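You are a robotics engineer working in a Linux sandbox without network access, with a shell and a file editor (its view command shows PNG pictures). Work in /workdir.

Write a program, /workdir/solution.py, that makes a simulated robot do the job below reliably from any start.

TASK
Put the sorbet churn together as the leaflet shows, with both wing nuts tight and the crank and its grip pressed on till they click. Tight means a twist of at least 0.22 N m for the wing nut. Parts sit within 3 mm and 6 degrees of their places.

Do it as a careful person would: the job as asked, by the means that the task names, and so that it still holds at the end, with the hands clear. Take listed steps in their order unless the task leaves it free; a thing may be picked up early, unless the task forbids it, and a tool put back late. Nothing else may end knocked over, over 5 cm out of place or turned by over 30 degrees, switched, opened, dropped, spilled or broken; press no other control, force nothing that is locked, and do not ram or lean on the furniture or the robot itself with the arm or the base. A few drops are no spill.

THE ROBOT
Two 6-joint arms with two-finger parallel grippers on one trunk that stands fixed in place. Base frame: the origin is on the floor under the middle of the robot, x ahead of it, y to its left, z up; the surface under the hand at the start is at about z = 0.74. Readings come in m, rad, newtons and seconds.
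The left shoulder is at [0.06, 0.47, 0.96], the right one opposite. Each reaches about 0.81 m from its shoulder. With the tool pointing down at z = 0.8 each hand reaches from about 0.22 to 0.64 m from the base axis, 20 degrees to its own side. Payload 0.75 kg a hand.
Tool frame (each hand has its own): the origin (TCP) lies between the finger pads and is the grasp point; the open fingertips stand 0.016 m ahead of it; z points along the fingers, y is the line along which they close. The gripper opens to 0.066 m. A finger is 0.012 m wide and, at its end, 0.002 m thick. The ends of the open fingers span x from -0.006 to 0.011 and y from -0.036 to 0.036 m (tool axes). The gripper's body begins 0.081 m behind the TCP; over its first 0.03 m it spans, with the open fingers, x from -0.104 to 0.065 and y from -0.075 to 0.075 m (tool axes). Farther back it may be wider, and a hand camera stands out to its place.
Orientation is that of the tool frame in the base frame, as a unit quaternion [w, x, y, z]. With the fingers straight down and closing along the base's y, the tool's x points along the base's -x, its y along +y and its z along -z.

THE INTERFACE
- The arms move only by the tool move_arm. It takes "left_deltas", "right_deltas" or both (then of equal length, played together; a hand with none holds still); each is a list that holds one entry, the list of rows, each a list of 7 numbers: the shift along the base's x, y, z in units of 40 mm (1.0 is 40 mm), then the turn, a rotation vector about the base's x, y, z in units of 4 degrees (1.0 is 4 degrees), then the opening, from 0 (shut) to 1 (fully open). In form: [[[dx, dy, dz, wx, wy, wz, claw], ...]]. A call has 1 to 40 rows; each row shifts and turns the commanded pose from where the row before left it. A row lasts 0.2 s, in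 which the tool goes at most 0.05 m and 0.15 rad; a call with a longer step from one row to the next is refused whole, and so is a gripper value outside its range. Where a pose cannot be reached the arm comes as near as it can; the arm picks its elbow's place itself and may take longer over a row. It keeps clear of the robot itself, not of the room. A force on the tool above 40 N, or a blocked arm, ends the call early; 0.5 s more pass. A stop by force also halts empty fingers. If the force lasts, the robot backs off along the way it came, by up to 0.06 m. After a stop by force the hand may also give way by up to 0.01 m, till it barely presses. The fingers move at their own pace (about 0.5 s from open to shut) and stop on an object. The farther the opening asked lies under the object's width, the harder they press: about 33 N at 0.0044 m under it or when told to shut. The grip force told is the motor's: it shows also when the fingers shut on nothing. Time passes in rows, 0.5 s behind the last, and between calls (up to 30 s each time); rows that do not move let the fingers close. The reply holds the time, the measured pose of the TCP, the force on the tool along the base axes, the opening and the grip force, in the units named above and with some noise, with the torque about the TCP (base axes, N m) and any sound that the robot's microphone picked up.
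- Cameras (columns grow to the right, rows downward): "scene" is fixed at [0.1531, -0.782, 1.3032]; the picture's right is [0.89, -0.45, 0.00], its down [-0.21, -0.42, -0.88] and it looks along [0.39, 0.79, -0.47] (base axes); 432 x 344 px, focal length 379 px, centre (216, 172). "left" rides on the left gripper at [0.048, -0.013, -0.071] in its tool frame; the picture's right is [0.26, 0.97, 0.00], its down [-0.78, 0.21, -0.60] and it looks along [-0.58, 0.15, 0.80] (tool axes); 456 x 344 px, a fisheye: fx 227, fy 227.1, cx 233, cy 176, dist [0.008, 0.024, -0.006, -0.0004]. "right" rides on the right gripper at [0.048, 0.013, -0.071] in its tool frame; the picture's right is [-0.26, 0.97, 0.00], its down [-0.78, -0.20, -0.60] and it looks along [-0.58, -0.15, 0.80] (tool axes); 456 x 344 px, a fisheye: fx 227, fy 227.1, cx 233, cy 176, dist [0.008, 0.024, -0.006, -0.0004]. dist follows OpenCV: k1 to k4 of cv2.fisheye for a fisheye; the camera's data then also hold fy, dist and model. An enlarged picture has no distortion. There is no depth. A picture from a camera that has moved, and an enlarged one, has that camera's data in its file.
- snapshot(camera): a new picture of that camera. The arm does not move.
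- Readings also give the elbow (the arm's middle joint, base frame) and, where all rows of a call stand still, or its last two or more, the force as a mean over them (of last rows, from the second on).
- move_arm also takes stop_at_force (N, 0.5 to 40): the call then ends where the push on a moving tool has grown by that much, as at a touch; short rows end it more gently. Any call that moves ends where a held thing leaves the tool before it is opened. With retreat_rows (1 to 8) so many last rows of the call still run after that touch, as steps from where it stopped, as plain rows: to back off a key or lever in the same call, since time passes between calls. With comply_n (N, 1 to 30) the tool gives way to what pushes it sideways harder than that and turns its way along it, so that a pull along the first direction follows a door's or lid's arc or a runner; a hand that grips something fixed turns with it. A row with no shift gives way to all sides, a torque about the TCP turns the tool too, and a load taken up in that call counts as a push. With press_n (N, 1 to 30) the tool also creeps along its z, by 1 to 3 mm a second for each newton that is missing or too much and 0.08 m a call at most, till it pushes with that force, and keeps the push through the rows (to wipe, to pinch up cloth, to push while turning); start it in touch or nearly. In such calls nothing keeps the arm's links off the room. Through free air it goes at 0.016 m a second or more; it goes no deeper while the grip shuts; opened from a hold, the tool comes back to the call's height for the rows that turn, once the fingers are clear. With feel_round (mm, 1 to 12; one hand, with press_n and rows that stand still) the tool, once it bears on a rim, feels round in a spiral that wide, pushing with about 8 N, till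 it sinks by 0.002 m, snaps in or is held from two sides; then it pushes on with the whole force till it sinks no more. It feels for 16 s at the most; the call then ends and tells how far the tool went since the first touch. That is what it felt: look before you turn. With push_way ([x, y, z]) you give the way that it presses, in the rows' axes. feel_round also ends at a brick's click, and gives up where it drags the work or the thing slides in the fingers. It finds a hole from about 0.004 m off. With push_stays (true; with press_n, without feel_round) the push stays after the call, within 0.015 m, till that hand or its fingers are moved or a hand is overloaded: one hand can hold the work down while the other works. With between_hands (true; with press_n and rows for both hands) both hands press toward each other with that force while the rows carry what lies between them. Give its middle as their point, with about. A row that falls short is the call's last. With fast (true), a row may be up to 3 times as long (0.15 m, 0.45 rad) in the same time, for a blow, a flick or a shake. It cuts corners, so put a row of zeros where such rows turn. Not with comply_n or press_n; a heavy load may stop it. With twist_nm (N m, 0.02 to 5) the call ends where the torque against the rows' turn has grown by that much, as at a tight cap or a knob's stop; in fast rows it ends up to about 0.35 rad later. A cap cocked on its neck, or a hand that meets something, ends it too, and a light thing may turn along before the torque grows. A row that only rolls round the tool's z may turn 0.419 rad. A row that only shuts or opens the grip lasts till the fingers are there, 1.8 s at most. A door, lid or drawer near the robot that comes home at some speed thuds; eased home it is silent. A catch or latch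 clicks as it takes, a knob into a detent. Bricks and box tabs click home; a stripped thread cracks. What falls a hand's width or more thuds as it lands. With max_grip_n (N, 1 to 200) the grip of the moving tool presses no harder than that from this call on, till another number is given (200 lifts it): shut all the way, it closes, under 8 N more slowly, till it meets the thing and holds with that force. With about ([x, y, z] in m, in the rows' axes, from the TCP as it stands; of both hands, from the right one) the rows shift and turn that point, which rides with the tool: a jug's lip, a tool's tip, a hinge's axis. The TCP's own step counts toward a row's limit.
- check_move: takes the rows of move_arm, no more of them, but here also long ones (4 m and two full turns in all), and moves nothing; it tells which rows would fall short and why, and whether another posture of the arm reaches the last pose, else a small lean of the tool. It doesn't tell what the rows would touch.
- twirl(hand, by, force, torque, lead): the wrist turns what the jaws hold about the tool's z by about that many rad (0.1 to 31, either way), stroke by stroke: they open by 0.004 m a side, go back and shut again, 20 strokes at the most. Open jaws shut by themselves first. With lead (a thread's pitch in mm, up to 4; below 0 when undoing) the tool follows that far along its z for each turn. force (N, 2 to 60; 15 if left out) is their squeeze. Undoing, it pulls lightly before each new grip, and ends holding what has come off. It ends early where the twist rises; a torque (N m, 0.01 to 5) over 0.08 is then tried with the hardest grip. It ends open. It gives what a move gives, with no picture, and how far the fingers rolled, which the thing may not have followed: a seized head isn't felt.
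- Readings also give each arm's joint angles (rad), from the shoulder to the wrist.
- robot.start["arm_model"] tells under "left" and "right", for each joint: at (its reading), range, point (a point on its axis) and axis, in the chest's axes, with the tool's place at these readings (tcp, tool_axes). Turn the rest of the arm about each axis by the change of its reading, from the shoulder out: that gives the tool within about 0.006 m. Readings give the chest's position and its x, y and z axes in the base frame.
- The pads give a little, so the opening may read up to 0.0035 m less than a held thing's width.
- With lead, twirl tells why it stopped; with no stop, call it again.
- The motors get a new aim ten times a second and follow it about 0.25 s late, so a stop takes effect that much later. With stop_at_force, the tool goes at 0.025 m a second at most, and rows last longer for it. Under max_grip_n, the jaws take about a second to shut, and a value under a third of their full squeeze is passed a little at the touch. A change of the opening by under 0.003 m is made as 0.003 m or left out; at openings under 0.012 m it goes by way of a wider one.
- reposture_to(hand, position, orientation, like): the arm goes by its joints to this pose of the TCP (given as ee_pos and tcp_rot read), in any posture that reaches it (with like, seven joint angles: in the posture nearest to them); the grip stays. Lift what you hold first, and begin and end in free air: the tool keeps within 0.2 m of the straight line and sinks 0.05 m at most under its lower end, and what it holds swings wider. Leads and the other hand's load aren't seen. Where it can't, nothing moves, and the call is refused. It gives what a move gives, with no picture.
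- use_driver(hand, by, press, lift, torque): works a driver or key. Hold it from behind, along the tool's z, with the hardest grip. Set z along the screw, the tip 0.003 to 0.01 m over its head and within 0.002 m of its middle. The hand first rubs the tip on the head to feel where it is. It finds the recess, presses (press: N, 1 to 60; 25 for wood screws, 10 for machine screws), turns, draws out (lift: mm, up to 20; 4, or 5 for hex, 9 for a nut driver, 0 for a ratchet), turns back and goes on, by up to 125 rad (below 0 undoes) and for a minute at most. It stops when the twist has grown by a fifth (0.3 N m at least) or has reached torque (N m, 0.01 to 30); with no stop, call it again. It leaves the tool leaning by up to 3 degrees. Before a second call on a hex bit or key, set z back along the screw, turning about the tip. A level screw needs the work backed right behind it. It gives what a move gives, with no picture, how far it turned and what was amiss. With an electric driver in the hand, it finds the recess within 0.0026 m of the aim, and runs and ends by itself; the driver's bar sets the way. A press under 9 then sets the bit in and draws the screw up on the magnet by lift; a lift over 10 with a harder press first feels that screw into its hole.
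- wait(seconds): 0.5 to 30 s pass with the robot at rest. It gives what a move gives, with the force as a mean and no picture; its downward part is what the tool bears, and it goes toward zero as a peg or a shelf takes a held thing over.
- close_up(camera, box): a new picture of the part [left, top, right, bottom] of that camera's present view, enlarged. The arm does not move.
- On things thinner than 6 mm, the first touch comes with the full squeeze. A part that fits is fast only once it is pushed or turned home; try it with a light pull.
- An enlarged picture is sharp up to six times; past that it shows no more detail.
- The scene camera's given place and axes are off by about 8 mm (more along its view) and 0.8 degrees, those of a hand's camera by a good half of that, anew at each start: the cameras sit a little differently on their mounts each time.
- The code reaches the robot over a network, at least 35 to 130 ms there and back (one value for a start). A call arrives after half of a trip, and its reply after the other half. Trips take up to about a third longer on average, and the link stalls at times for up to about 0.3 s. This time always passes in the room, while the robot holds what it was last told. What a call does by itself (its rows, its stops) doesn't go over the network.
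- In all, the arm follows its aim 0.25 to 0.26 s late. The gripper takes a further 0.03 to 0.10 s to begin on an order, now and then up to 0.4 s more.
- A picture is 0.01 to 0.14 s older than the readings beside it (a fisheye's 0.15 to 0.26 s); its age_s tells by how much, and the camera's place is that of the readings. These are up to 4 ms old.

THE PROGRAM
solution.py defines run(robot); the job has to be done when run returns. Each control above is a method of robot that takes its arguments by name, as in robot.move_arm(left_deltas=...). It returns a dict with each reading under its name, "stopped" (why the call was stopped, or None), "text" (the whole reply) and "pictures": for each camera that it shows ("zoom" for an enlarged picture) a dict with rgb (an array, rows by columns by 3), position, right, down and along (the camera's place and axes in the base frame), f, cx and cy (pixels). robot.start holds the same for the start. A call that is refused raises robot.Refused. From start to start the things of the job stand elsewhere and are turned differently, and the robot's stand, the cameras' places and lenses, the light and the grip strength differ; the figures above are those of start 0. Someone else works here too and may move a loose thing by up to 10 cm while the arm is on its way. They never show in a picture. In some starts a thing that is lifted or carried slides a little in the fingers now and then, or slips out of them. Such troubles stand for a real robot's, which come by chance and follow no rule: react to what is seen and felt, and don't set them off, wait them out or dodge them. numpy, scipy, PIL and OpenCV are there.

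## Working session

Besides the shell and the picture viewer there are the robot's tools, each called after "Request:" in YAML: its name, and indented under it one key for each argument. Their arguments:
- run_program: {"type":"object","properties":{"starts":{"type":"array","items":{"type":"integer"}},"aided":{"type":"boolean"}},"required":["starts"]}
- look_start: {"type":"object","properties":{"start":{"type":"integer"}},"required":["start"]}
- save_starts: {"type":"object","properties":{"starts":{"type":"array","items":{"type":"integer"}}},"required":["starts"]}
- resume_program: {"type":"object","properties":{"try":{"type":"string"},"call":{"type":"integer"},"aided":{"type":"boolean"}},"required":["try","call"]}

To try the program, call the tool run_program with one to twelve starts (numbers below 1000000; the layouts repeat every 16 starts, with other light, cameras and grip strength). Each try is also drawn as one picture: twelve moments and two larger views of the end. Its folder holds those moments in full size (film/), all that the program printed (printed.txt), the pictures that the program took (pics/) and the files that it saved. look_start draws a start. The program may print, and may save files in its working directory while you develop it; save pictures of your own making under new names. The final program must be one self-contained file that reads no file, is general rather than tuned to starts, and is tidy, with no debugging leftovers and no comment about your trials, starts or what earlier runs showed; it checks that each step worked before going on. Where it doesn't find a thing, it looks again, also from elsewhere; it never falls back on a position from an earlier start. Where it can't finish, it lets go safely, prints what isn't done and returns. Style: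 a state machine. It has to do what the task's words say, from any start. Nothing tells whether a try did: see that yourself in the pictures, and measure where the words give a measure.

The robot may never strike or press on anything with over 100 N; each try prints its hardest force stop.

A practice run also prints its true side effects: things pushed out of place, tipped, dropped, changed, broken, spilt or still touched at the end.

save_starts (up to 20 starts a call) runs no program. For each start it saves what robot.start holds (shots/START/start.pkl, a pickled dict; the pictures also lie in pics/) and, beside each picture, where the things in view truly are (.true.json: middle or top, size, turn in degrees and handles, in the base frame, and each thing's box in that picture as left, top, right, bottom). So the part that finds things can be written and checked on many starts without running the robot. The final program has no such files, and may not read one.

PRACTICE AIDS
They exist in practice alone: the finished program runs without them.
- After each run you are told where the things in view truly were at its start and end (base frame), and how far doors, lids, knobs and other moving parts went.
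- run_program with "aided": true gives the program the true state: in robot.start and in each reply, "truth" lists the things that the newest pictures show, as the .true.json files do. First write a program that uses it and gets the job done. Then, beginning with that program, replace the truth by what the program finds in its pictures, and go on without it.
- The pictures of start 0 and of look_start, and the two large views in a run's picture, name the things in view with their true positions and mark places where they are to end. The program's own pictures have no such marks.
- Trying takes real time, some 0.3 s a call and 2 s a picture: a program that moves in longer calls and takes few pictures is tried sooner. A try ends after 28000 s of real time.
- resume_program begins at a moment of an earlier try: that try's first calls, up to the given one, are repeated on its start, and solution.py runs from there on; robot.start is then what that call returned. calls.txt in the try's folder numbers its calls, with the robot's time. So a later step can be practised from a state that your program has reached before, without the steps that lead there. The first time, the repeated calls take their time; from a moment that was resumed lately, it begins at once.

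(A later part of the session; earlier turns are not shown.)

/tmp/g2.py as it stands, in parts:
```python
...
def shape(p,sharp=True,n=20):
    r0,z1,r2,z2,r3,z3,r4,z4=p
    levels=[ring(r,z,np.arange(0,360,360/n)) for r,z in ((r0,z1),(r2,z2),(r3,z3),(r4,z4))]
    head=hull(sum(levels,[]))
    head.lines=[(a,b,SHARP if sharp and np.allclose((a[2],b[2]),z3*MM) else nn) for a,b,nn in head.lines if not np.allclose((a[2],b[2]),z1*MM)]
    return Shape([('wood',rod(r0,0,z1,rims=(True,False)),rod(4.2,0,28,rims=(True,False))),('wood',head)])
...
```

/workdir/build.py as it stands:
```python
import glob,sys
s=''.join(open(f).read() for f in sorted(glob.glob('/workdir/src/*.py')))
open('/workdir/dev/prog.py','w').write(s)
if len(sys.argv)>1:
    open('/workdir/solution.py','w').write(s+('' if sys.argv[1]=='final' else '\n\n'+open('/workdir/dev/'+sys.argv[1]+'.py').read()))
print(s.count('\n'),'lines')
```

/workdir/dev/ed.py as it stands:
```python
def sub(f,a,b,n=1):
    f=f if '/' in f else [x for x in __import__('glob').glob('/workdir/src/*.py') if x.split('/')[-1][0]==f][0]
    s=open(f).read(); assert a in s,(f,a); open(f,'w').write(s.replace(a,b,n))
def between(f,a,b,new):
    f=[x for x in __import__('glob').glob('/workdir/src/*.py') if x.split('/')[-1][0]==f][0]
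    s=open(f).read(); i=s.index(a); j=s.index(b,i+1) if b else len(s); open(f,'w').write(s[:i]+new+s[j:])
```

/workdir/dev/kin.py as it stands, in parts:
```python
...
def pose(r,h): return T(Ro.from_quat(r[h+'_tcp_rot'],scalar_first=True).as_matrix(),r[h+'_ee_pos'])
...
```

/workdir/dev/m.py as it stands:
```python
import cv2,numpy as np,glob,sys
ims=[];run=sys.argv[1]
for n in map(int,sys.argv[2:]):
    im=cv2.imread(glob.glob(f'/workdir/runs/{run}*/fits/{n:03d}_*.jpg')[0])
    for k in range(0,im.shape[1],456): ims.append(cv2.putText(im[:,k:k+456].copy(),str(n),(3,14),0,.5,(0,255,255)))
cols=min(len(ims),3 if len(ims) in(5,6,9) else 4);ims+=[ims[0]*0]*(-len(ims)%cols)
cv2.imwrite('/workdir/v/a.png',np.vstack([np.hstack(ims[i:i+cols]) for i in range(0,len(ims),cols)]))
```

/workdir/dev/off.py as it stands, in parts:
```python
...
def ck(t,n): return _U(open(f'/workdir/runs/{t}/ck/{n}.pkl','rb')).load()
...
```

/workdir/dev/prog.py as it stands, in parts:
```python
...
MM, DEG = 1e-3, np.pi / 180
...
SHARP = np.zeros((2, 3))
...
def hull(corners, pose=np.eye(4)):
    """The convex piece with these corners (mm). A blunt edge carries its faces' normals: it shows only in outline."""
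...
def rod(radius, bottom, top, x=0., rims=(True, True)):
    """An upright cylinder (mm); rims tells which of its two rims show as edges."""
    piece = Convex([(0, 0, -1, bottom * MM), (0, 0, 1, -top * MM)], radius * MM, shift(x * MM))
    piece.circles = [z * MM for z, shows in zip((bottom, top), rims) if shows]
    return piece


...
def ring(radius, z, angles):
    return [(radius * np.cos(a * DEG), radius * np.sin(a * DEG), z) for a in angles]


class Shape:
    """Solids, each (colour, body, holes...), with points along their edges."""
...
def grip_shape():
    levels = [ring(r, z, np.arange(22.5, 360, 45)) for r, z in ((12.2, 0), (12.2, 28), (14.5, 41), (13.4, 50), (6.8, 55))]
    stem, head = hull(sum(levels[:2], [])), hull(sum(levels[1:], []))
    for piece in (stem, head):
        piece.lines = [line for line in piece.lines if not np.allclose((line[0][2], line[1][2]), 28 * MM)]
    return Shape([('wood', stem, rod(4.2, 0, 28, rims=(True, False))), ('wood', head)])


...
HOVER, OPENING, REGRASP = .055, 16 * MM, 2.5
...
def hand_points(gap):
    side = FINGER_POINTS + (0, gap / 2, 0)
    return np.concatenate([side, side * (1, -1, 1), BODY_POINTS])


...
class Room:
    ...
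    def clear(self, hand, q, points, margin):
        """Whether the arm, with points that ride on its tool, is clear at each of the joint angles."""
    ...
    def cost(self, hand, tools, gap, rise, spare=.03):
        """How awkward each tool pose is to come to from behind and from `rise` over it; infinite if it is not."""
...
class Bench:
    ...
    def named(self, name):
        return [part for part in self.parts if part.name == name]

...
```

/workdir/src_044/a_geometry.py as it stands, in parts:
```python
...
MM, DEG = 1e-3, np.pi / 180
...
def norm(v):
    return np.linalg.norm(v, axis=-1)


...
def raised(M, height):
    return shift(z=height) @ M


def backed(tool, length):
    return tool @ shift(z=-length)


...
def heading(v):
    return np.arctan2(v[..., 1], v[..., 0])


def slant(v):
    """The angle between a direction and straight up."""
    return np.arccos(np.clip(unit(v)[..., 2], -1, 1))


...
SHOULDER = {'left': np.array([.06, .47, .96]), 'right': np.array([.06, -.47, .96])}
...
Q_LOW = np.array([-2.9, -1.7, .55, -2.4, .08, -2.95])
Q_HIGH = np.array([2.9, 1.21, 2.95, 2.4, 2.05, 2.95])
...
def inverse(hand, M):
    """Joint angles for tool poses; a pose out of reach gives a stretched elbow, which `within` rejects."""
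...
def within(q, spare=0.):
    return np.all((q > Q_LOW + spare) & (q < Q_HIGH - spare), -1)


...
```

```bash
cd /workdir; grep -n "TROUBLE\|^== pick\|CHECK" runs/044_start46/log.txt | cut -c1-230
```

```text
287:== pick can right cost3.0 lean0/0 [ 271.2 -175.7]->[ 386. -326.] #117 cpu51
317:== pick pack right cost2.8 lean0/0 [263.5 -75. ]->[ 445.3 -254. ] #138 cpu56
349:== pick pack right cost2.8 lean0/0 [ 401.8 -197.7]->[229.3 -78. ] #160 cpu59
465:== pick can right cost0.0 lean0/0 [ 386.2 -326.7]->[378.  -89.4] #224 cpu63
543:  CHECK can miss[ 0.1 -0.1 -0.5  0.3 -0.3  0.1] mid[377.8 -89.9 821.1] tub[378.  -89.4] y-41.3 truth[('can', [0.377, -0.089, 0.822], 23.0, 0)][('tub', [0.377, -0.089, 0.839], -41.0, 0)]
546:== pick pack right cost0.0 lean0/0 [ 278.6 -276.3]->[ 382.4 -157.2] #275 cpu67
606:  CHECK pack miss[-1.9  0.6 -0.4 -0.2 -0.3  0.1] mid[ 379.9 -151.6  831.2] tub[378.  -89.4] y-41.3 truth[('pack', [0.38, -0.15, 0.832], 5.0, 0)][('tub', [0.377, -0.089, 0.839], -41.0, 0)]
609:== pick pack right cost0.0 lean0/0 [230.1 -77. ]->[310.1 -93.8] #314 cpu70
699:  CHECK pack miss[ 0.1 -0.3 -1.3 -0.2 -0.5  0.1] mid[314.3 -93.5 830.4] tub[378.  -89.4] y-41.3 truth[('pack', [0.314, -0.092, 0.832], -86.0, 0)][('tub', [0.377, -0.089, 0.839], -41.0, 0)]
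702:== pick pack right cost0.8 lean20/20 [ 446.1 -252.3]->[373.6 -21.5] #357 cpu75
776:  CHECK pack miss[ 0.2 -0.1  0.1  0.  -0.3 -0.5] mid[373.6 -26.3 831.8] tub[378.  -89.4] y-41.3 truth[('pack', [0.373, -0.027, 0.832], -176.0, 0)][('tub', [0.377, -0.089, 0.839], -41.0, 0)]
779:== pick pack left cost3.6 lean0/0 [272.5 107.3]->[238.1  -3.6] #403 cpu83
809:== pick pack right cost0.7 lean20/20 [237.4  -3.3]->[445.9 -84.9] #425 cpu84
902:  CHECK pack miss[-0.8  1.3 -0.2  0.   0.   0.6] mid[440.4 -84.1 831.5] tub[378.  -89.4] y-41.3 truth[('pack', [0.439, -0.083, 0.832], 95.0, 0)][('tub', [0.377, -0.089, 0.839], -41.0, 0)]
905:== pick dasher left cost2.1 lean1/90 [519. 416.]->[378.1 -89.5] #484 cpu88
1108:  CHECK dasher miss[ 0.4  1.9  0.1  0.9 -0.1 -0. ] mid[378.4 -89.2 859.9] tub[378.  -89.4] y-41.3 truth[('dasher', [0.378, -0.089, 0.861], -145.0, 0)][('tub', [0.377, -0.089, 0.839], -41.0, 0)]
1111:== pick lid right cost0.0 lean5/5 [ 530.  -266.3]->[378.1 -89.5] #555 cpu99
1180:  CHECK lid miss[ 0.4 -0.4  0.3  0.3 -0.3 -0.3] mid[378.4 -89.9 892.4] tub[378.  -89.4] y-41.3 truth[('lid', [0.378, -0.089, 0.893], 26.0, 0)][('tub', [0.377, -0.089, 0.839], -41.0, 0)]
1183:== pick bridge left cost1.9 lean30/30 [331.4 244.2]->[378.  -89.4] #593 cpu104
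1240:  TROUBLE insert the bridge does not go in
1243:  TROUBLE recover the bridge has slipped out of the fingers
1311:  TROUBLE recover the bridge is not where it was
1313:== pick bridge right cost0.3 lean5/5 [ 537.  -193.3]->[371.1 -89.2] #657 cpu118
1316:  TROUBLE pick the bridge is not where it was
1485:  TROUBLE recover the bridge is not to be found
1580:  TROUBLE choose the bridge is not to be found
1659:  TROUBLE choose no hand can move the bridge
1662:  TROUBLE choose no hand can move the bridge
1665:  TROUBLE choose no hand can move the bridge
```

```bash
cd /workdir; cat > /tmp/e.py <<'E'
exec(open('/workdir/dev/ed.py').read())
between('b','def grip_shape','def dasher_shape','''def grip_shape():
    head = hull([p for r, z in ((11.8, 27.3), (14.5, 41), (13, 50), (6.9, 55)) for p in ring(r, z, np.arange(7.5, 360, 15))])
    head.lines = [(a, b, SHARP if np.allclose((a[2], b[2]), 50 * MM) else normals)
                  for a, b, normals in head.lines if max(a[2], b[2]) > 28 * MM]
    return Shape([('wood', rod(11.8, 0, 27.3, rims=(True, False)), rod(4.2, 0, 28, rims=(True, False))), ('wood', head)])


''')
E
python3 /tmp/e.py; python3 build.py; sed -n 1183,1316p runs/044_start46/log.txt | sed "s/\['stops so far[^']*'\]//; s/ sd\[[^]]*\]//; s/  */ /g" | cut -c1-200
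```

```text
2352 lines
== pick bridge left cost1.9 lean30/30 [331.4 244.2]->[378. -89.4] #593 cpu104
#594 t802 move l n12 d[ 49.5 46.9 -312.4] p[384.2 248.1 807.8] F[-8.9, 5.6, 3.5] T0.06 q0.42 gap52.2 
 fit523 #596 bridge q0.54 n316 d[-0.3 -0.9 -1.4 0.3 -0.1 -0.2] at[331.1 243.3 738.9] y-1.1
#597 t804 move l n2 d[-19.6 -7.1 2.7] p[365.5 241.7 801.1] F[12.9, -5.5, -5.9] T-0.13 q0.42 gap52.2 
 miss[-3.5 1.3 -3.5 0.4 0.5 -0.1] want[ 1.9 -1. 4.7] got[ 1.8 -1.3 4.2] lead[ 0.2 1.1 -0.2]>[ 0.2 -1. 0.2]
#598 t805 move l n2 d[ -8.7 4.1 -34. ] p[358.4 244.1 779.9] F[-0.7, 0.6, 3.6] T-0.03 q0.41 gap52.2 
 miss[ 3.8 -1.3 0.7 -0.3 -0.6 0.2] want[0.1 2.4 0.5] got[0.2 2.4 1. ] lead[ 0.2 -1. 0.2]>[0.2 1. 0.2]
#599 t806 move l n1 d[ 7.7 -0.8 -9.4] p[360.3 243. 769.5] F[-8.1, 5.5, 4.3] T-0.08 q0.41 gap52.2 
 miss[ 2. -0.2 0.1 -0.4 -0.1 -0.1] want[-0.1 1.4 -0.6] got[ 0.1 1.3 -0.3] lead[0.2 1. 0.2]>[-0.2 1. -0.2]
#600 t807 move l n1 d[ 2.1 -0.2 -6.9] p[363.4 242.5 762.7] F[-7.6, 3.6, 5.1] T-0.08 q0.40 gap52.2 
 miss[-1.1 0.4 -0.2 -0.1 0.2 0.1] want[-0.2 1. -0.4] got[-0.1 1. -0.6] lead[-0.2 1. -0.2]>[-0.2 1. -0.3]
#601 t808 move l n1 d[-3.5 1.6 -0.1] p[362.7 242.7 761.2] F[3.7, -2.4, 2.1] T-0.14 q0.40 gap52.2 
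 miss[-0.3 0.2 1.4 -0. 0.1 -0.2] want[-0.1 -0. 0.2] got[-0.1 0.1 0.2] lead[-0.2 1. -0.3]>[-0.2 0.7 0.3]
#602 t809 move l n1 d[0. 0. 0.] p[362.6 242.7 760.4] F[-0.6, 0.3, 1.7] T-0.13 q0.39 gap35.5 
#603 t811 move l n6 d[ 6.6 -3.2 67.7] p[364. 242.7 815.2] F[2.5, -1.9, -11.2] T0.12 q0.41 gap35.5 
 miss[-1.9 0.1 0.2 0.2 0.2 0.3] want[ 0. -6.9 0.1] got[-0.1 -6.7 -0.2] lead[-0.2 0.7 0.3]>[-0.1 -1. -0.3]
 fit524 #605 bridge q0.55 n375 d[-0. -0.5 3. 0.1 0.4 0.2] at[333.3 242.4 794.2] y-1.1
== insert #605 cpu104
#606 t816 move r n12 d[ -32.6 -276.7 132.2] p[ 349.1 -361.5 1113.4] F[10.1, -1.0, 1.9] T-0.2 q-0.36 gap65.9 
#607 t824 move l n40 d[ -18.1 -274.8 233. ] p[ 355.1 -37.6 1032.8] F[2.1, -2.1, -8.1] T-0.01 q-2.58 gap35.5 
#608 t826 move l n5 d[ 6.1 -30.7 -70.8] p[357.4 -62.5 982.4] F[-3.2, 7.7, -0.4] T0.03 q-2.65 gap35.5 
 fit525 #610 whole q0.52 n450 d[-1.4 -3.6 -0.4 -0.3 0.2 -0. ] at[376.6 -93. 739.2] y-41.3
 fit526 #612 whole q0.55 n164 d[-1.8 -0.8 0.7 -0.3 0.5 -0.2] at[376.2 -90.2 740.3] y-41.5
 fit527 #612 bridge q0.54 n765 d[ 0.4 -0.3 -1.6 0.5 -0.2 -0. ] at[379. -89.2 964.1] y139.1
#613 t831 move l n2 d[ 1.2 5.7 25.5] p[359. -60.3 987.7] F[10.9, -23.1, -1.3] T0.04 q-2.63 gap35.5 
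 miss[-2.3 -0.8 -1.4 -0.2 -0.1 -0.4] want[-0.5 -3.9 6.9] got[-0.7 -3.5 5.9] lead[ 0.2 1.2 -0.3]>[-0.1 -1.2 0.3]
#614 t832 move l n1 d[-5. -2.1 -1. ] p[356.9 -60.9 986.2] F[12.6, -24.6, -1.0] T0.04 q-2.63 gap35.5 
 miss[-0.2 -0.2 0.1 0.1 -0.1 -0.1] want[ 0.2 -0.3 0.9] got[ 0.2 -0.4 1. ] lead[-0.1 -1.2 0.3]>[ 0.2 -1.2 0.3]
 fit528 #615 whole q0.51 n459 d[-1.4 -3.7 -0.9 -0.3 0.3 0. ] at[376.6 -93. 738.7] y-41.2
 fit529 #617 whole q0.55 n143 d[-1.6 -1.2 0.3 -0.5 0.3 -0.1] at[376.4 -90.5 739.8] y-41.4
 fit530 #617 bridge q0.53 n770 d[-0.5 -0.6 0.6 -0.1 0. -0.3] at[377.7 -89.8 970.1] y138.5
#618 t835 move l n1 d[ 2.9 0.7 -17.4] p[355.9 -60.7 980.6] F[4.5, -10.9, 0.6] T0.06 q-2.62 gap35.5 
 miss[ 1.3 0.1 0.1 0.3 -0.2 0.3] want[-0. 0.3 0.6] got[-0. -0.1 1.3] lead[ 0.2 -1.2 0.3]>[0.1 0.2 0.3]
#619 t836 move l n1 d[ 1.8 -1.7 -6.8] p[358.2 -60.2 980.4] F[-8.1, 17.7, -6.2] T-0.08 q-2.62 gap35.5 
 miss[-1. -0.4 0.3 -0.1 0.1 -0.2] want[ 0. 0.3 -0.6] got[-0. 0.4 -0.8] lead[0.1 0.2 0.3]>[ 0.1 1.2 -0.3]
#620 t836 move l n1 d[-2.1 0.8 1.5] p[358.3 -60.3 980.5] F[-1.9, 5.2, -2.9] T-0.02 q-2.62 gap35.5 
 miss[-1.1 -0.3 0.2 -0.2 0.3 0.1] want[ 0. -0.1 0.1] got[ 0. 0. -0.] lead[ 0.1 1.2 -0.3]>[0.2 0.7 0.3]
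#621 t837 move l n1 d[-1.2 -0.2 5.2] p[357.1 -60.8 980.1] F[1.0, -3.1, -3.1] T0.04 q-2.62 gap35.5 
 miss[ 0.1 0.2 0.6 -0. -0.2 0. ] want[ 0. -0.1 0.2] got[-0. -0. 0.] lead[0.2 0.7 0.3]>[0.2 0.1 0.3]
#622 t838 move l n1 d[ 0.6 0.6 -18.1] p[358.4 -61.1 973.7] F[1.3, -1.4, 2.0] T0.04 q-2.61 gap35.5 
 miss[-1.1 0.6 -6. 0.2 0.3 -0. ] want[0. 0.1 2.2] got[0. 0. 1.4] lead[0.2 0.1 0.3]>[0.2 0.8 0.3]
#623 t839 move l n1 d[-1.5 0.5 -8.7] p[357.3 -60.9 966.6] F[0.2, -0.1, 2.6] T0.07 q-2.61 gap35.5 
 miss[0.1 0.5 2.4 0.1 0. 0.1] want[0. 0.1 0.6] got[0. 0.2 1. ] lead[0.2 0.8 0.3]>[0.1 1.2 0.3]
#624 t840 move l n1 d[ 0.7 1. -6.8] p[356.8 -59.6 959.2] F[0.6, 0.4, 2.7] T0.06 q-2.61 gap35.5 
 miss[ 0.6 -0.8 0.5 -0.2 -0.2 0. ] want[-0. 0.2 1. ] got[-0. 0.1 1.1] lead[0.1 1.2 0.3]>[0.1 1.2 0.3]
#625 t841 move l n1 d[ 0.5 -0.8 -2.5] p[357.7 -61.4 956.3] F[0.7, -0.1, 2.6] T0.06 q-2.60 gap35.5 
 miss[-0.2 1.1 0.4 0. 0. -0. ] want[0. 0.2 0.3] got[ 0. 0.4 -0.1] lead[0.1 1.2 0.3]>[0.1 1.2 0.3]
#626 t842 move l n1 d[ 1. 2. -8.5] p[357.2 -60.5 946.6] F[2.2, -5.8, 2.4] T0.05 q-2.59 gap35.9 
 miss[ 0.5 0.2 1.2 0.1 -0.1 0.1] want[-0. 0.1 1.5] got[-0. 0. 1.8] lead[0.1 1.2 0.3]>[-0. 1.2 0.3]
#627 t842 move l n1 d[ 0.7 0.7 -8.8] p[357.1 -60.1 940.7] F[1.3, -3.3, 3.0] T0.09 q-2.58 gap35.5 
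 miss[ 0.7 -0.1 -3. 0.3 0.1 -0.1] want[-0. 0.4 0.9] got[0.1 0. 1.1] lead[-0. 1.2 0.3]>[-0.1 1.2 0.3]
#628 t843 move l n1 d[ 1.3 -1.8 0.5] p[357.1 -60.1 938.8] F[-8.1, 15.6, -1.1] T-0.06 q-2.58 gap35.5 
 miss[ 0.7 -0.1 -1.1 -0. -0. -0.2] want[-0.1 0.4 -0.2] got[ 0. 0.3 -0.3] lead[-0.1 1.2 0.3]>[-0.2 1.2 -0.3]
#629 t844 move l n1 d[ 0.3 2. -11.3] p[357.7 -60.8 938.4] F[-0.1, -3.9, 12.7] T0.15 q-2.58 gap35.5 
 miss[ 0.2 0.7 -7.7 0.5 0.4 -0. ] want[-0.1 0.4 0.9] got[ 0. -0.2 0.7] lead[-0.2 1.2 -0.3]>[-0.2 -1.2 0.3]
#630 t861 move l {'press_n': 10, 'push_way': [0, 0, -1], 'feel_round': 4} n5 d[0. 0. 0.] p[359.4 -60.6 936.4] F[3.7, -17.0, 10.3] T0.34 q-2.60 gap35.9 ['the left tool went since the first touch: [0.00
#631 t862 move l n2 d[0. 0. 5.3] p[359.1 -60.2 936.4] F[-0.2, -8.5, 2.1] T0.24 q-2.60 gap35.9 
 TROUBLE insert the bridge does not go in
== recover #631 cpu107
#632 t865 move l n7 d[-1.4 -0.9 72.4] p[371.9 -46.7 982.1] F[-1.6, 3.1, -1.4] T-0.07 q-2.67 gap0.0 ['stopped in row 7 (left hand): the held thing left the tool; the commanded pose is now the measured 
 TROUBLE recover the bridge has slipped out of the fingers
== recover #632 cpu107
#633 t866 move l n1 d[0. 0. 0.] p[371.6 -46.8 982.1] F[-4.1, 8.2, -2.8] T-0.04 q-2.67 gap52.5 
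#634 t868 move l n6 d[ 0.3 -2.2 29.6] p[ 372.4 -47.9 1014.6] F[-9.0, 16.4, -5.0] T-0.03 q-2.71 gap52.5 
 miss[-1.3 0.6 22.6 -1.6 -0.8 -0.2] want[ 0. 0.7 -11.7] got[ -0. 2.1 -10.3] lead[-0.2 -1.2 -0.3]>[-0.1 1.2 -0.3]
#635 t868 move l n2 d[-4.4 2.2 48.1] p[ 371.1 -49.7 1044.7] F[2.5, -3.6, -5.1] T-0.01 q-2.72 gap52.5 
 miss[-0.1 2.3 -7.5 0.2 0. 0.2] want[ 0. -1.4 -1.4] got[ 0.1 -0.5 -4.3] lead[-0.1 1.2 -0.3]>[ 0. -1.2 -0.3]
#636 t877 move l n40 d[-166.8 721. 82.6] p[ 206.3 676.9 1150.8] F[4.8, 6.1, 5.2] T0.0 q0.03 gap52.5 
#637 t878 move l n1 d[-5.1 -0.4 -0.1] p[ 200.9 675.3 1150.5] F[5.3, 8.0, 5.2] T-0.07 q0.05 gap52.5 
#638 t880 move r n8 d[ -6.9 172.7 -50.6] p[ 336.4 -190.6 1060.6] F[-8.4, -5.3, -3.4] T0.08 q0.39 gap65.9 
 fit531 #640 whole q0.36 n398 d[-6.2 0.5 -0.6 0.1 0. -5. ] at[371.8 -88.8 739.4] y-46.3
 fit532 #640 whole q0.28 n362 d[-0.4 1.7 -0.8 0. 0. -1.1] at[371.6 -87.6 739.2] y43.9
 fit533 #640 whole q0.16 n346 d[-4. -5.3 0.1 0. -0.1 -4.1] at[375.9 -81.8 701.3] y40.9
 fit534 #640 whole q0.15 n371 d[ 6.7 10.2 -0.6 0. -0. -1.6] at[370.8 -92. 778.1] y43.4
 fit535 #640 whole q0.30 n397 d[-0.6 0.7 0.4 -0.1 -0. 8.5] at[371.2 -88.1 739.9] y133.2
 fit536 #640 whole q0.35 n397 d[-0.1 0.1 -0.3 0.1 0.1 -0.1] at[371.7 -88.7 739.2] y-46.4
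 fit537 #640 whole q0.34 n398 d[ 0. -0. -0.2 0. -0. -9. ] at[371.8 -88.8 739.2] y-46.3
 fit538 #640 whole q0.25 n396 d[ 0.1 0.3 -0.3 0. 0. -0.9] at[371.9 -88.5 739.1] y-29.2
 fit539 #640 whole q0.24 n383 d[ 0. 0.7 -0.3 0. -0.1 -0.1] at[371.8 -88.1 739.1] y115.7
 fit540 #640 whole q0.35 n397 d[ 0.2 0.3 -0.3 0.1 -0.1 0. ] at[371.9 -88.4 738.9] y-46.3
 fit541 #640 whole q0.36 n396 d[-0.2 0. -0. 0. 0. 9. ] at[371.6 -88.7 739.1] y-46.3
 fit542 #640 whole q0.36 n397 d[-0.1 0.1 -0.1 0. 0. -8.9] at[371.6 -88.6 739.1] y-46.2
 fit543 #641 whole q0.35 n865 d[-0.4 -0.5 0.2 -0. 0. 0. ] at[371.1 -89.2 739.3] y-46.3
#642 t889 move l n18 d[ 139. -476.5 -29.8] p[ 337.3 198. 1122.5] F[0.6, 1.3, 3.6] T-0.26 q-0.23 gap52.5 
#643 t890 move r n1 d[ 3.7 27.2 14.1] p[ 340.1 -161.5 1075. ] F[-7.5, -7.3, -4.3] T0.11 q0.52 gap65.9 
 fit544 #645 whole q0.41 n350 d[ 0.4 1. 0.6 0.2 -0. 0. ] at[371.5 -88.2 740. ] y-46.3
 fit545 #647 whole q0.43 n313 d[-0.9 0.9 0.6 -0.3 0.3 -0.2] at[370.2 -88.2 740. ] y-46.4
 fit546 #647 bridge q0.13 n700 d[2.2 1.9 0. 1.2 1.8 1.1] at[373.4 -87.2 911.3] y134.6
 fit547 #647 bridge q0.13 n700 d[2.2 1.9 0. 1.2 1.8 1.1] at[373.4 -87.2 911.3] y134.6
 fit548 #647 bridge q0.13 n700 d[2.2 1.9 0. 1.2 1.8 1.1] at[373.4 -87.2 911.3] y134.6
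 fit549 #647 bridge q0.07 n793 d[-3.1 1.7 -3.9 -0.6 0. 0.7] at[368. -87.5 947.4] y134.2
 fit550 #647 bridge q0.12 n535 d[-0.5 2.2 -3.8 -1. -0.8 2.9] at[370.7 -87. 939.5] y136.3
 fit551 #647 bridge q0.12 n536 d[ 1. 1.4 -2.1 -1.9 -1.6 2.3] at[372.1 -87.7 938.3] y135.8
 fit552 #647 bridge q0.10 n742 d[ 3. -1.1 -4.3 -2. 1.1 1.2] at[374.1 -90.3 927.1] y134.6
 fit553 #647 bridge q0.13 n496 d[ 1.7 -0.1 -2. -1.8 0.3 0.7] at[372.8 -89.3 919.4] y134.2
 fit554 #647 bridge q0.14 n726 d[ 2.6 1.5 -1.5 0.3 2.5 1.7] at[373.8 -87.6 912.8] y135.2
#648 t899 move l n18 d[-140. 476.9 28.7] p[ 199.5 674.6 1148.1] F[1.3, 2.4, -5.3] T-0.01 q0.04 gap52.5 
#649 t902 move r n14 d[-19.6 100.2 -96.8] p[322.4 -63.9 981. ] F[-3.5, -4.8, 1.0] T-0.02 q2.44 gap65.9 
#652 t905 move r n6 d[ 8.1 10.7 24.7] p[ 329.1 -52.1 1002.5] F[-7.5, -9.5, -3.7] T0.04 q2.72 gap65.9 
#655 t909 move r n6 d[ 93.4 -93.1 -11.2] p[ 424.5 -142.5 983.6] F[12.1, 10.8, 1.5] T0.03 q2.68 gap65.9 
 fit555 #657 bridge q0.18 n84 d[-7.1 4.5 -0. 0. 0. 0.5] at[443.9 -80.8 740. ] y144.2
 fit556 #657 bridge q0.19 n66 d[ 2.2 1.8 0. -0. -0. -1.7] at[453.2 -85.6 757.5] y-37.9
 fit557 #657 bridge q0.19 n82 d[ 0.1 0.1 -0. -0. 0. -0.6] at[453.9 -86.4 758. ] y-36.7
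 fit558 #657 bridge q0.14 n101 d[-3.4 -4.8 -0. 0. -0. 0.3] at[460.7 -77.1 758. ] y144.3
 fit559 #657 bridge q0.10 n63 d[-5.3 -7.1 0. 0. -0. 2. ] at[ 439.7 -126.5 740. ] y143.5
 fit560 #657 bridge q0.21 n39 d[-1.3 -1.6 0. -0. -0. -1.2] at[ 439.7 -125. 757.5] y-37.4
 fit561 #657 bridge q0.25 n36 d[-0.1 -5.8 0. 0. -0. -1.5] at[ 459.7 -162.2 758. ] y-37.5
 fit562 #657 bridge q0.20 n41 d[-1.2 -8.4 0. 0. -0. 1.9] at[ 468.9 -150.7 758. ] y145.9
 fit563 #657 bridge q0.11 n84 d[-3.4 -7.8 -0. 0. 0. 3.3] at[ 469.6 -149.2 740. ] y144.8
 fit564 #657 bridge q0.14 n67 d[-1.9 -2. 0. -0. -0. -1.3] at[ 469.1 -147.4 757.5] y-37.5
 fit565 #657 bridge q0.27 n29 d[-2.8 -3.6 0. 0. -0. 1.2] at[ 474.8 -173.8 758. ] y-37.2
 fit566 #657 bridge q0.30 n31 d[-6.1 -7.9 0. 0. -0. 0.9] at[ 482.3 -164.4 758. ] y142.5
 fit567 #657 bridge q0.10 n63 d[-5.3 -7.1 0. 0. -0. 2. ] at[ 439.7 -126.5 740. ] y143.5
 fit568 #657 bridge q0.21 n39 d[-1.3 -1.6 0. -0. -0. -1.2] at[ 439.7 -125. 757.5] y-37.4
 fit569 #657 bridge q0.25 n36 d[-0.1 -5.8 0. 0. -0. -1.5] at[ 459.7 -162.2 758. ] y-37.5
 fit570 #657 bridge q0.20 n41 d[-1.2 -8.4 0. 0. -0. 1.9] at[ 468.9 -150.7 758. ] y145.9
 fit571 #657 bridge q0.10 n66 d[-1.6 -2.6 -0. 0. 0. 1.1] at[ 481.4 -158. 740. ] y144.8
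 fit572 #657 bridge q0.13 n69 d[-3.7 -2.2 -0. -0. -0. -1.2] at[ 469.3 -147.6 757.5] y-37.5
 fit573 #657 bridge q0.25 n38 d[-5.7 -2. -0. 0. -0. -1.4] at[ 460.1 -162.5 758. ] y-37.5
 fit574 #657 bridge q0.29 n37 d[-5.6 -9.2 0. -0. 0. -2. ] at[ 470.5 -155.5 758. ] y142.0
 fit575 #657 bridge q0.18 n84 d[-7.1 4.5 -0. 0. 0. 0.5] at[443.9 -80.8 740. ] y144.2
 fit576 #657 bridge q0.18 n64 d[ 4. -0.1 0. -0. -0. -1.7] at[453. -85.4 757.5] y-37.9
 fit577 #657 bridge q0.21 n76 d[ 0. 0. -0. -0. 0. -0.3] at[447.9 -82.4 758. ] y-36.3
 fit578 #657 bridge q0.15 n80 d[-0.8 -0.7 -0. 0. -0. -3. ] at[457.3 -69. 758. ] y141.0
 fit579 #657 bridge q0.74 n10 d[ 0.1 0.1 -0. 0. -0. -0.2] at[ 537. -193.3 740. ] y141.2
 fit580 #657 bridge q0.74 n10 d[ 0. 0. -0. 0. -0. -0.2] at[ 537. -193.4 757.5] y-38.8
 fit581 #657 bridge q0.00 n0 d[0. 0. 0. 0. 0. 0.] at[ 517.3 -202. 758. ] y-40.6
 fit582 #657 bridge q0.68 n14 d[-3. -3.1 -0. 0. -0. 1.2] at[ 525.7 -191.8 758. ] y140.6
 TROUBLE recover the bridge is not where it was
== choose #657 cpu118
== pick bridge right cost0.3 lean5/5 [ 537. -193.3]->[371.1 -89.2] #657 cpu118
#658 t920 move r n18 d[ 130.2 -59. -178.6] p[ 549.8 -203.7 812.9] F[-11.8, -6.2, 3.3] T-0.09 q1.27 gap52.2 
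 fit583 #660 bridge q0.00 n283 d[ 1.8 -1.4 0.4 -0. -0.1 2.1] at[ 538.9 -194.8 740.4] y143.4
 TROUBLE pick the bridge is not where it was
```

```bash
cd /workdir; grep "^#63[0-2] " runs/044_start46/log.txt | cut -c1-700; python3 dev/m.py 044_start46 527 530 546 524 543; ls runs/044_start46 runs/044_start46/film
```

```text
#630 t861 move l {'press_n': 10, 'push_way': [0, 0, -1], 'feel_round': 4} n5 d[0. 0. 0.] p[359.4 -60.6 936.4] F[3.7, -17.0, 10.3] T0.34 q-2.60 gap35.9 ['the left tool went since the first touch: [0.0015, -0.0001, -0.0023]']
#631 t862 move l  n2 d[0.  0.  5.3] p[359.1 -60.2 936.4] F[-0.2, -8.5, 2.1] T0.24 q-2.60 gap35.9 
#632 t865 move l  n7 d[-1.4 -0.9 72.4] p[371.9 -46.7 982.1] F[-1.6, 3.1, -1.4] T-0.07 q-2.67 gap0.0 ['stopped in row 7 (left hand): the held thing left the tool; the commanded pose is now the measured one']
runs/044_start46:
calls.txt
ck
film
film.png
fits
log.txt
map.png
pics
printed.txt
solution.py

runs/044_start46/film:
00_0s.png
01_39s.png
02_75s.png
03_134s.png
04_226s.png
05_321s.png
06_443s.png
07_610s.png
08_795s.png
09_978s.png
10_1150s.png
11_1349s.png
```

View /workdir/v/a.png

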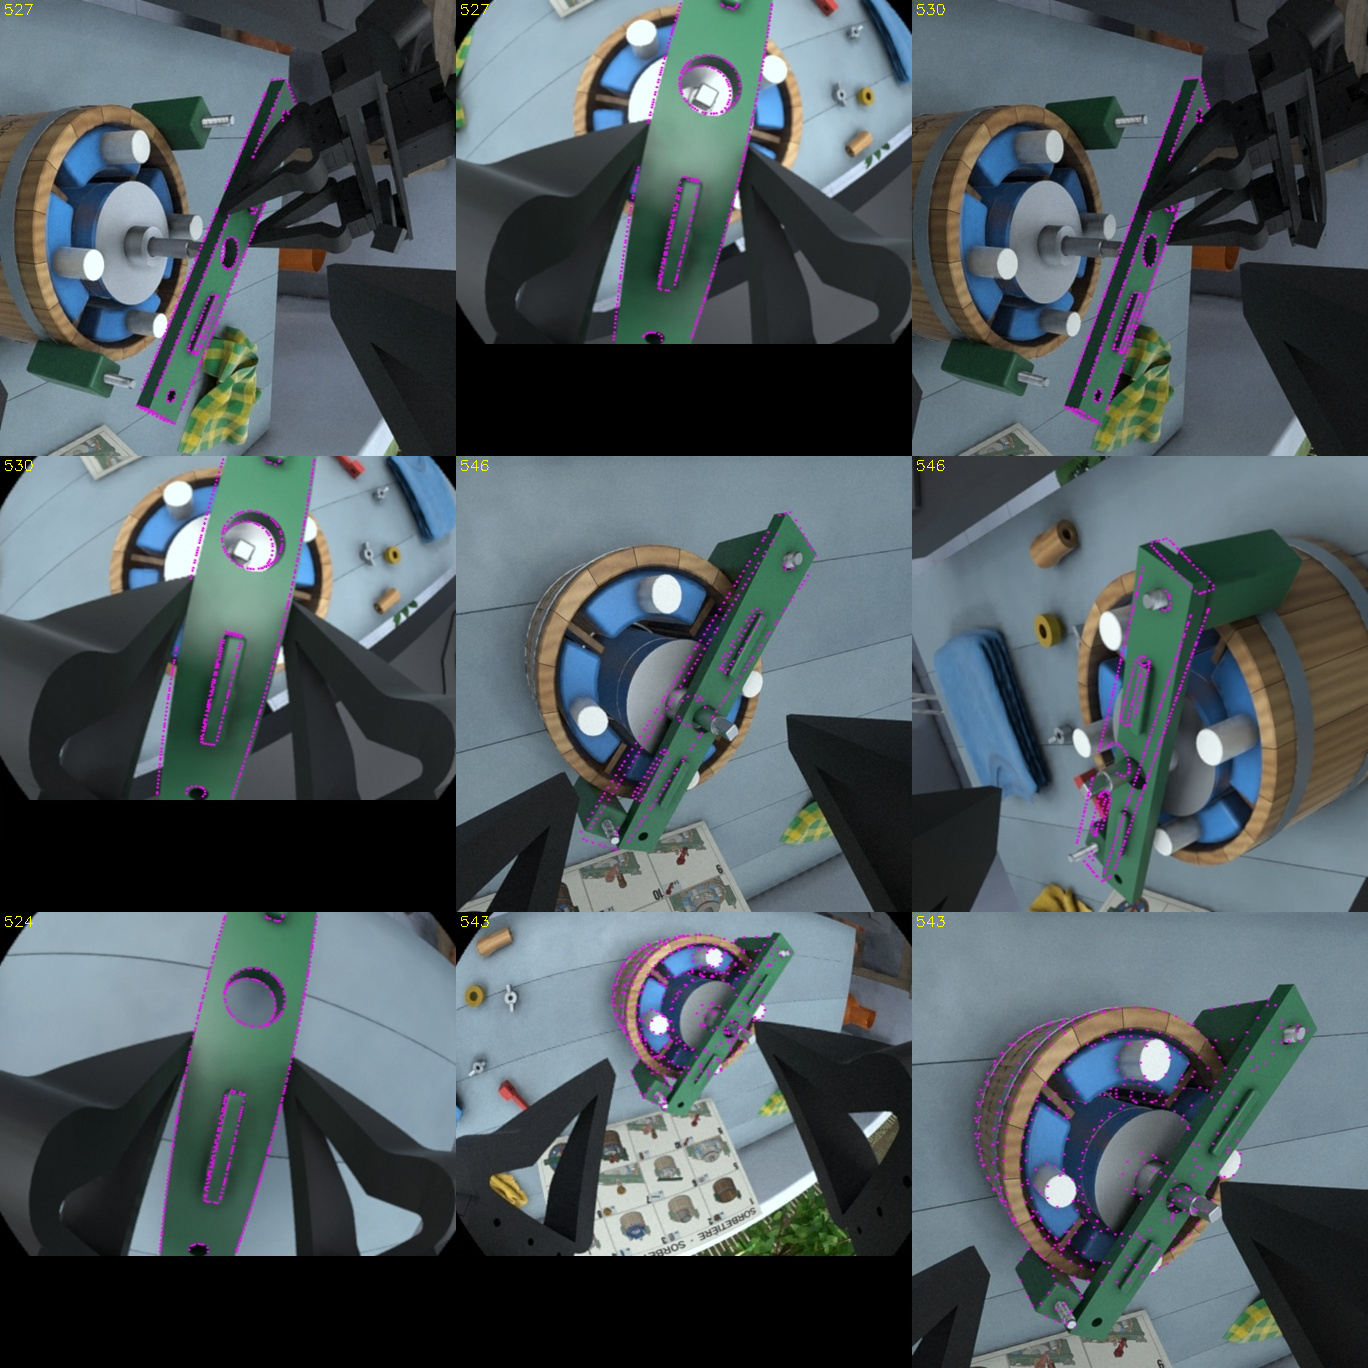

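```bash
cd /workdir; grep -n "TROUBLE\|^== pick\|^== draw\|^== put" runs/044_start37/log.txt | cut -c1-150; python3 - <<'E'
import cv2,numpy as np,glob
a=cv2.imread('/workdir/runs/044_start37/map.png');b=cv2.imread(sorted(glob.glob('/workdir/runs/044_start37/film/*'))[-1]);print(a.shape,b.shape)
a=cv2.resize(a,None,fx=3,fy=3,interpolation=cv2.INTER_NEAREST);b=cv2.resize(b,(int(b.shape[1]*a.shape[0]/b.shape[0]),a.shape[0]))
cv2.imwrite('/workdir/v/a.png',np.hstack([a,b]))
E
```

```text
286:== draw_tub #117 cpu55
287:== pick can right cost3.1 lean0/0 [ 413.9 -146.6]->[ 394. -470.] #117 cpu56
318:== draw_tub #139 cpu57
319:== pick pack right cost3.1 lean10/10 [392.5 -28.4]->[ 477.9 -395.6] #139 cpu62
348:== draw_tub #160 cpu62
349:== pick pack left cost4.9 lean0/0 [440.3 116.4]->[365.3  98. ] #160 cpu65
394:== draw_tub #182 cpu67
513:== pick can right cost0.0 lean0/0 [ 394.2 -469.8]->[ 420.4 -104.3] #243 cpu70
606:== pick pack right cost0.0 lean0/0 [ 434.5 -276.9]->[ 419.9 -172.3] #296 cpu74
695:  TROUBLE check the pack is beside its place
698:== pick pack right cost0.0 lean1/0 [ 478.6 -393.9]->[ 352.4 -103.9] #347 cpu78
805:== pick pack right cost0.0 lean0/0 [ 418.6 -169.4]->[ 419.9 -172.3] #399 cpu83
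870:== pick pack right cost1.2 lean20/20 [ 574.1 -286. ]->[420.8 -36.3] #436 cpu86
949:== pick pack left cost4.7 lean10/10 [364.2  98. ]->[404.4  46.1] #480 cpu93
983:== pick pack right cost1.6 lean30/30 [405.3  44.9]->[ 488.4 -104.8] #502 cpu94
1053:== pick dasher left cost3.4 lean1/90 [713.6 344. ]->[ 420.6 -103.6] #543 cpu97
1283:  TROUBLE insert the dasher cannot be brought to its place as it is held
1291:== put_back #592 cpu111
1293:  TROUBLE put_back there is no place to set the dasher down
1504:== pick lid right cost3.0 lean35/35 [ 691.7 -194.4]->[ 420.6 -103.6] #660 cpu122
1608:== pick bridge left cost3.5 lean40/40 [530.9 230.5]->[ 420.4 -104.3] #709 cpu127
1679:== pick bush right cost0.1 lean5/5 [ 586.  -436.9]->[ 420.2 -104.7] #750 cpu129
1750:== pick nut right cost0.5 lean0/0 [ 507.2 -438.5]->[ 499.  -184.3] #788 cpu135
1955:  TROUBLE choose no hand can move the nut
1958:  TROUBLE choose no hand can move the nut
1961:  TROUBLE choose no hand can move the nut
1964:  TROUBLE choose no hand can move the nut
1967:  TROUBLE choose no hand can move the nut
1970:  TROUBLE choose no hand can move the nut
1973:  TROUBLE choose no hand can move the nut
1976:  TROUBLE choose no hand can move the nut
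(230, 360, 3) (400, 640, 3)
```

View /workdir/v/a.png

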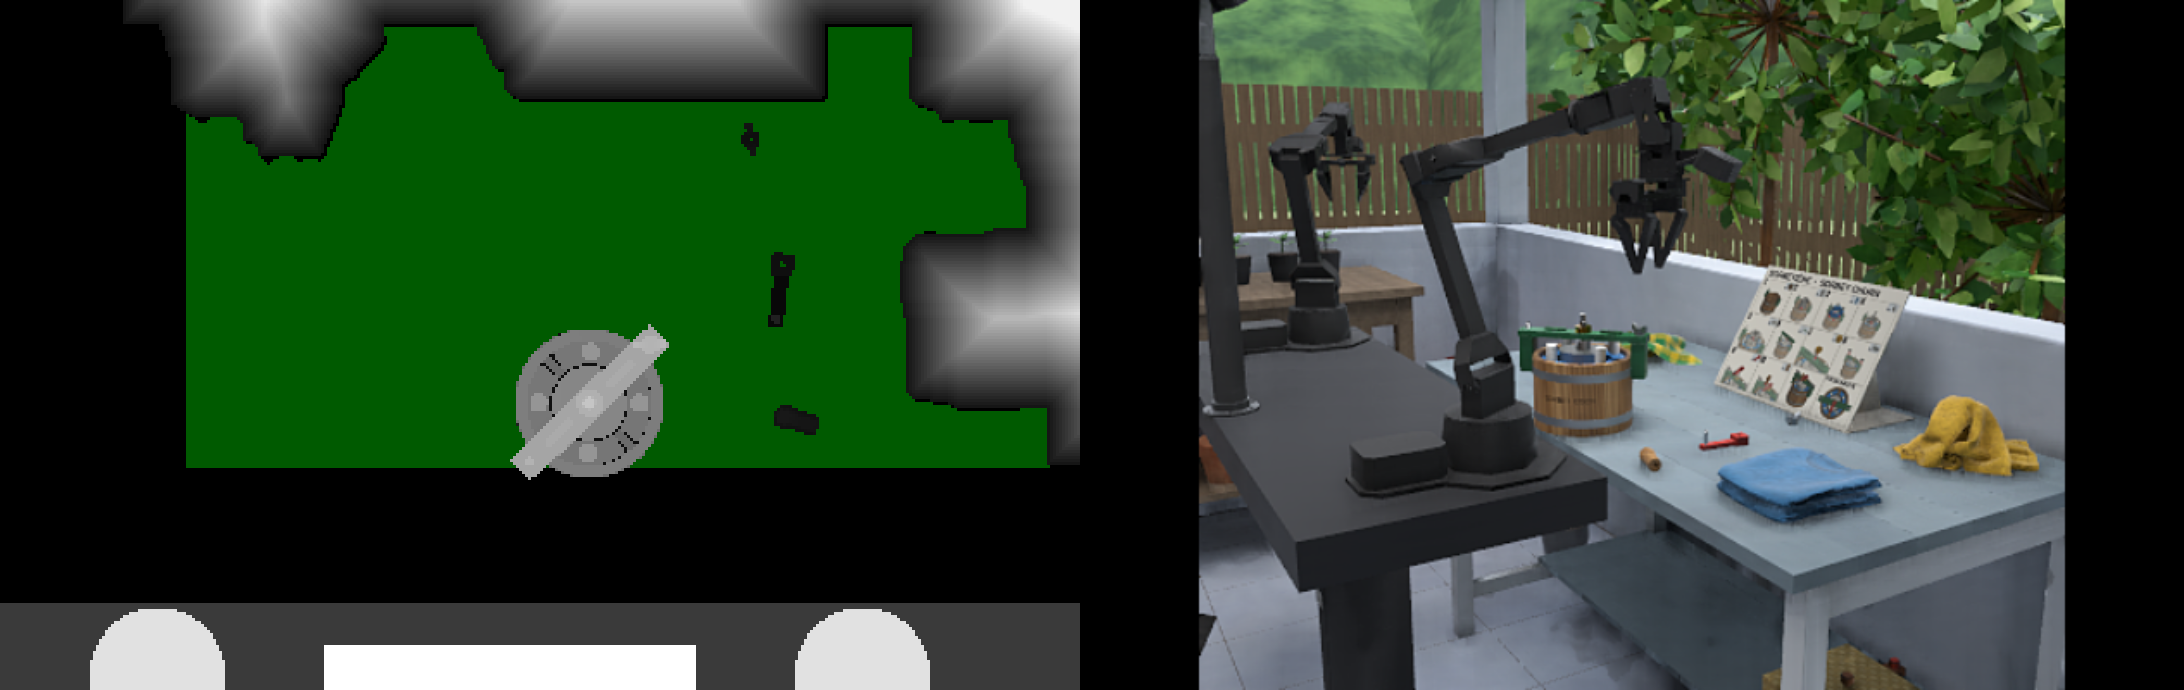

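```bash
cd /workdir; grep -n "^== choose" runs/044_start37/log.txt | tail -3; cat > /tmp/n.py <<'E'
exec(open('/workdir/dev/off.py').read())
import glob
n=max(int(f.split('/')[-1][:-4]) for f in glob.glob('/workdir/runs/044_start37/ck/*.pkl'))
job=ck('044_start37',n);c=job.churn
nut=[p for p in c.named('nut') if not p.fitted][0]
print(nut.pose.round(3).tolist(),heading(nut.pose[:,0])/DEG, heading(nut.pose[:3,3]-SHOULDER['right'])/DEG,norm((nut.pose[:3,3]-SHOULDER['right'])[:2]))
print('errors',c.arms['right'].calibration.errors[:6]/DEG)
print(Q_LOW,Q_HIGH)
room=c.room(nut);k=nut.kind
for g,w in zip(k.grasps,k.widths):
  for a in k.alike:
    t=nut.pose@a@g
    q=inverse('right',np.array([t,raised(t,HOVER),backed(t,HOVER)]))
    if np.isfinite(q[0]).all() and within(q[0],-.3):
        print(round(w/MM),round(slant(-t[:3,2])/DEG),round(heading(t[:,2])/DEG),np.round(q[0],2).tolist(),within(q,.03),room.clear('right',q,hand_points(w+OPENING),0),room.cost('right',t[None],w+OPENING,HOVER))
E
python3 /tmp/n.py; cat src/a_geometry.py | sed -n 95,166p
```

```text
1969:== choose #924 cpu146
1972:== choose #924 cpu146
1975:== choose #924 cpu146
[[0.991, -0.136, 0.001, 0.774], [0.136, 0.991, 0.0, -0.321], [-0.001, 0.0, 1.0, 0.74], [0.0, 0.0, 0.0, 1.0]] 7.799538155489369 11.785146936474616 0.7298607083634074
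errors [ 1.   0.2 -0.3 -3.1 -0.8  1.5]
[-2.9 -1.7  0.6 -2.4  0.1 -3. ] [2.9 1.2 3.  2.4 2.  3. ]
20 40 8 [0.22, 1.29, 0.53, -0.09, 0.63, 0.14] [False False  True] [ True  True  True] [inf]
20 45 8 [0.22, 1.22, 0.72, -0.15, 0.42, 0.2] [False  True  True] [ True  True  True] [inf]
20 50 8 [0.23, 1.19, 0.84, -0.28, 0.25, 0.32] [False  True  True] [ True  True  True] [inf]
20 45 -12 [0.31, 1.35, 0.46, -0.57, 0.71, 0.84] [False False  True] [ True  True  True] [inf]
20 50 -12 [0.32, 1.29, 0.63, -0.79, 0.57, 1.07] [False  True  True] [ True  True  True] [inf]
20 40 28 [0.14, 1.37, 0.37, 0.32, 0.76, -0.5] [False False  True] [ True  True  True] [inf]
20 45 28 [0.14, 1.27, 0.62, 0.48, 0.55, -0.67] [False  True  True] [ True  True  True] [inf]
20 50 28 [0.13, 1.23, 0.76, 0.73, 0.41, -0.92] [False  True  True] [ True  True  True] [inf]


def flat(M):
    """The pose that stands upright on the table under M."""
    return shift(*M[:2, 3], TABLE) @ turn('z', heading(M[:, 0]))


def upright(M):
    """The pose that stands upright where M stands."""
    return raised(flat(M), M[2, 3] - TABLE)


def heading(v):
    return np.arctan2(v[..., 1], v[..., 0])


def slant(v):
    """The angle between a direction and straight up."""
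    return np.arccos(np.clip(unit(v)[..., 2], -1, 1))


# -------------------------------------------------------------------------------------------------- kinematics

SHOULDER = {'left': np.array([.06, .47, .96]), 'right': np.array([.06, -.47, .96])}
SIDE = {'left': -1, 'right': 1}
ELBOW, FOREARM, WRIST = (.05955, .3), .3, .1998
Q_LOW = np.array([-2.9, -1.7, .55, -2.4, .08, -2.95])
Q_HIGH = np.array([2.9, 1.21, 2.95, 2.4, 2.05, 2.95])
DOWN = turn('y', np.pi)
PLATE = .165, .815  # the front and the top of the plate that carries the arms
# The robot keeps about these balls round a hand (x, y, z, radius) off its own body.
HAND_BALLS = np.array([(x, k * y, z, radius) for k in both(1) for x, y, z, radius in (
    (2, 34, 4, 25), (0, 35, -43, 43), (0, 44, -82, 46), (60, 15, -69, 12), (-94, 14, -117, 30), (0, 0, -164, 49))]) * MM


def links(hand, q):
    """The frames of the upper arm, the forearm and the tool for joint angles q."""
    q, s = np.moveaxis(q, -1, 0), SIDE[hand]
    upper = frame(p=SHOULDER[hand]) @ turn('z', s * q[0]) @ turn('y', q[1])
    fore = upper @ shift(ELBOW[0], 0, ELBOW[1]) @ turn('y', q[2])
    wrist = fore @ shift(z=FOREARM) @ turn('z', s * q[3]) @ turn('y', q[4])
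    return upper, fore, wrist @ turn('z', s * q[5]) @ shift(z=WRIST)


def forward(hand, q):
    return links(hand, q)[2]


def inverse(hand, M):
    """Joint angles for tool poses; a pose out of reach gives a stretched elbow, which `within` rejects."""
    w = M[..., :3, 3] - WRIST * M[..., :3, 2] - SHOULDER[hand]
    upper, bend = np.hypot(*ELBOW), np.arctan2(*ELBOW)
    e = np.arccos(np.clip((norm(w) ** 2 - upper ** 2 - FOREARM ** 2) / (2 * upper * FOREARM), -1, 1))
    lift = slant(w) - np.arctan2(FOREARM * np.sin(e), upper + FOREARM * np.cos(e))
    W = turn('y', -lift - e) @ turn('z', -heading(w)) @ M
    s = SIDE[hand]
    return np.stack([s * heading(w), lift - bend, e + bend, s * heading(W[..., 2]), slant(W[..., :3, 2]),
                     s * np.arctan2(W[..., 2, 1], -W[..., 2, 0])], -1)


def within(q, spare=0.):
    return np.all((q > Q_LOW + spare) & (q < Q_HIGH - spare), -1)


def from_body(hand, q):
    """How far a hand stays from the plate that carries the arms, from its arm's foot and from its upper arm."""
    upper, _, tool = links(hand, q)
    balls, own = move(tool, HAND_BALLS[:, :3]), move(inv(upper) @ tool, HAND_BALLS[:, :3])
    foot, z = norm(balls[..., :2] - SHOULDER[hand][:2]), balls[..., 2]
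    beyond = [(balls[..., 0] - PLATE[0], z - PLATE[1]), (foot - .097, z - .872), (foot - .072, z - .93),
              (norm(own[..., :2]) - .03, abs(own[..., 2] - .15) - .15)]
    return (np.linalg.norm(np.maximum(beyond, 0), axis=1).min(0) - HAND_BALLS[:, 3]).min(-1)
```

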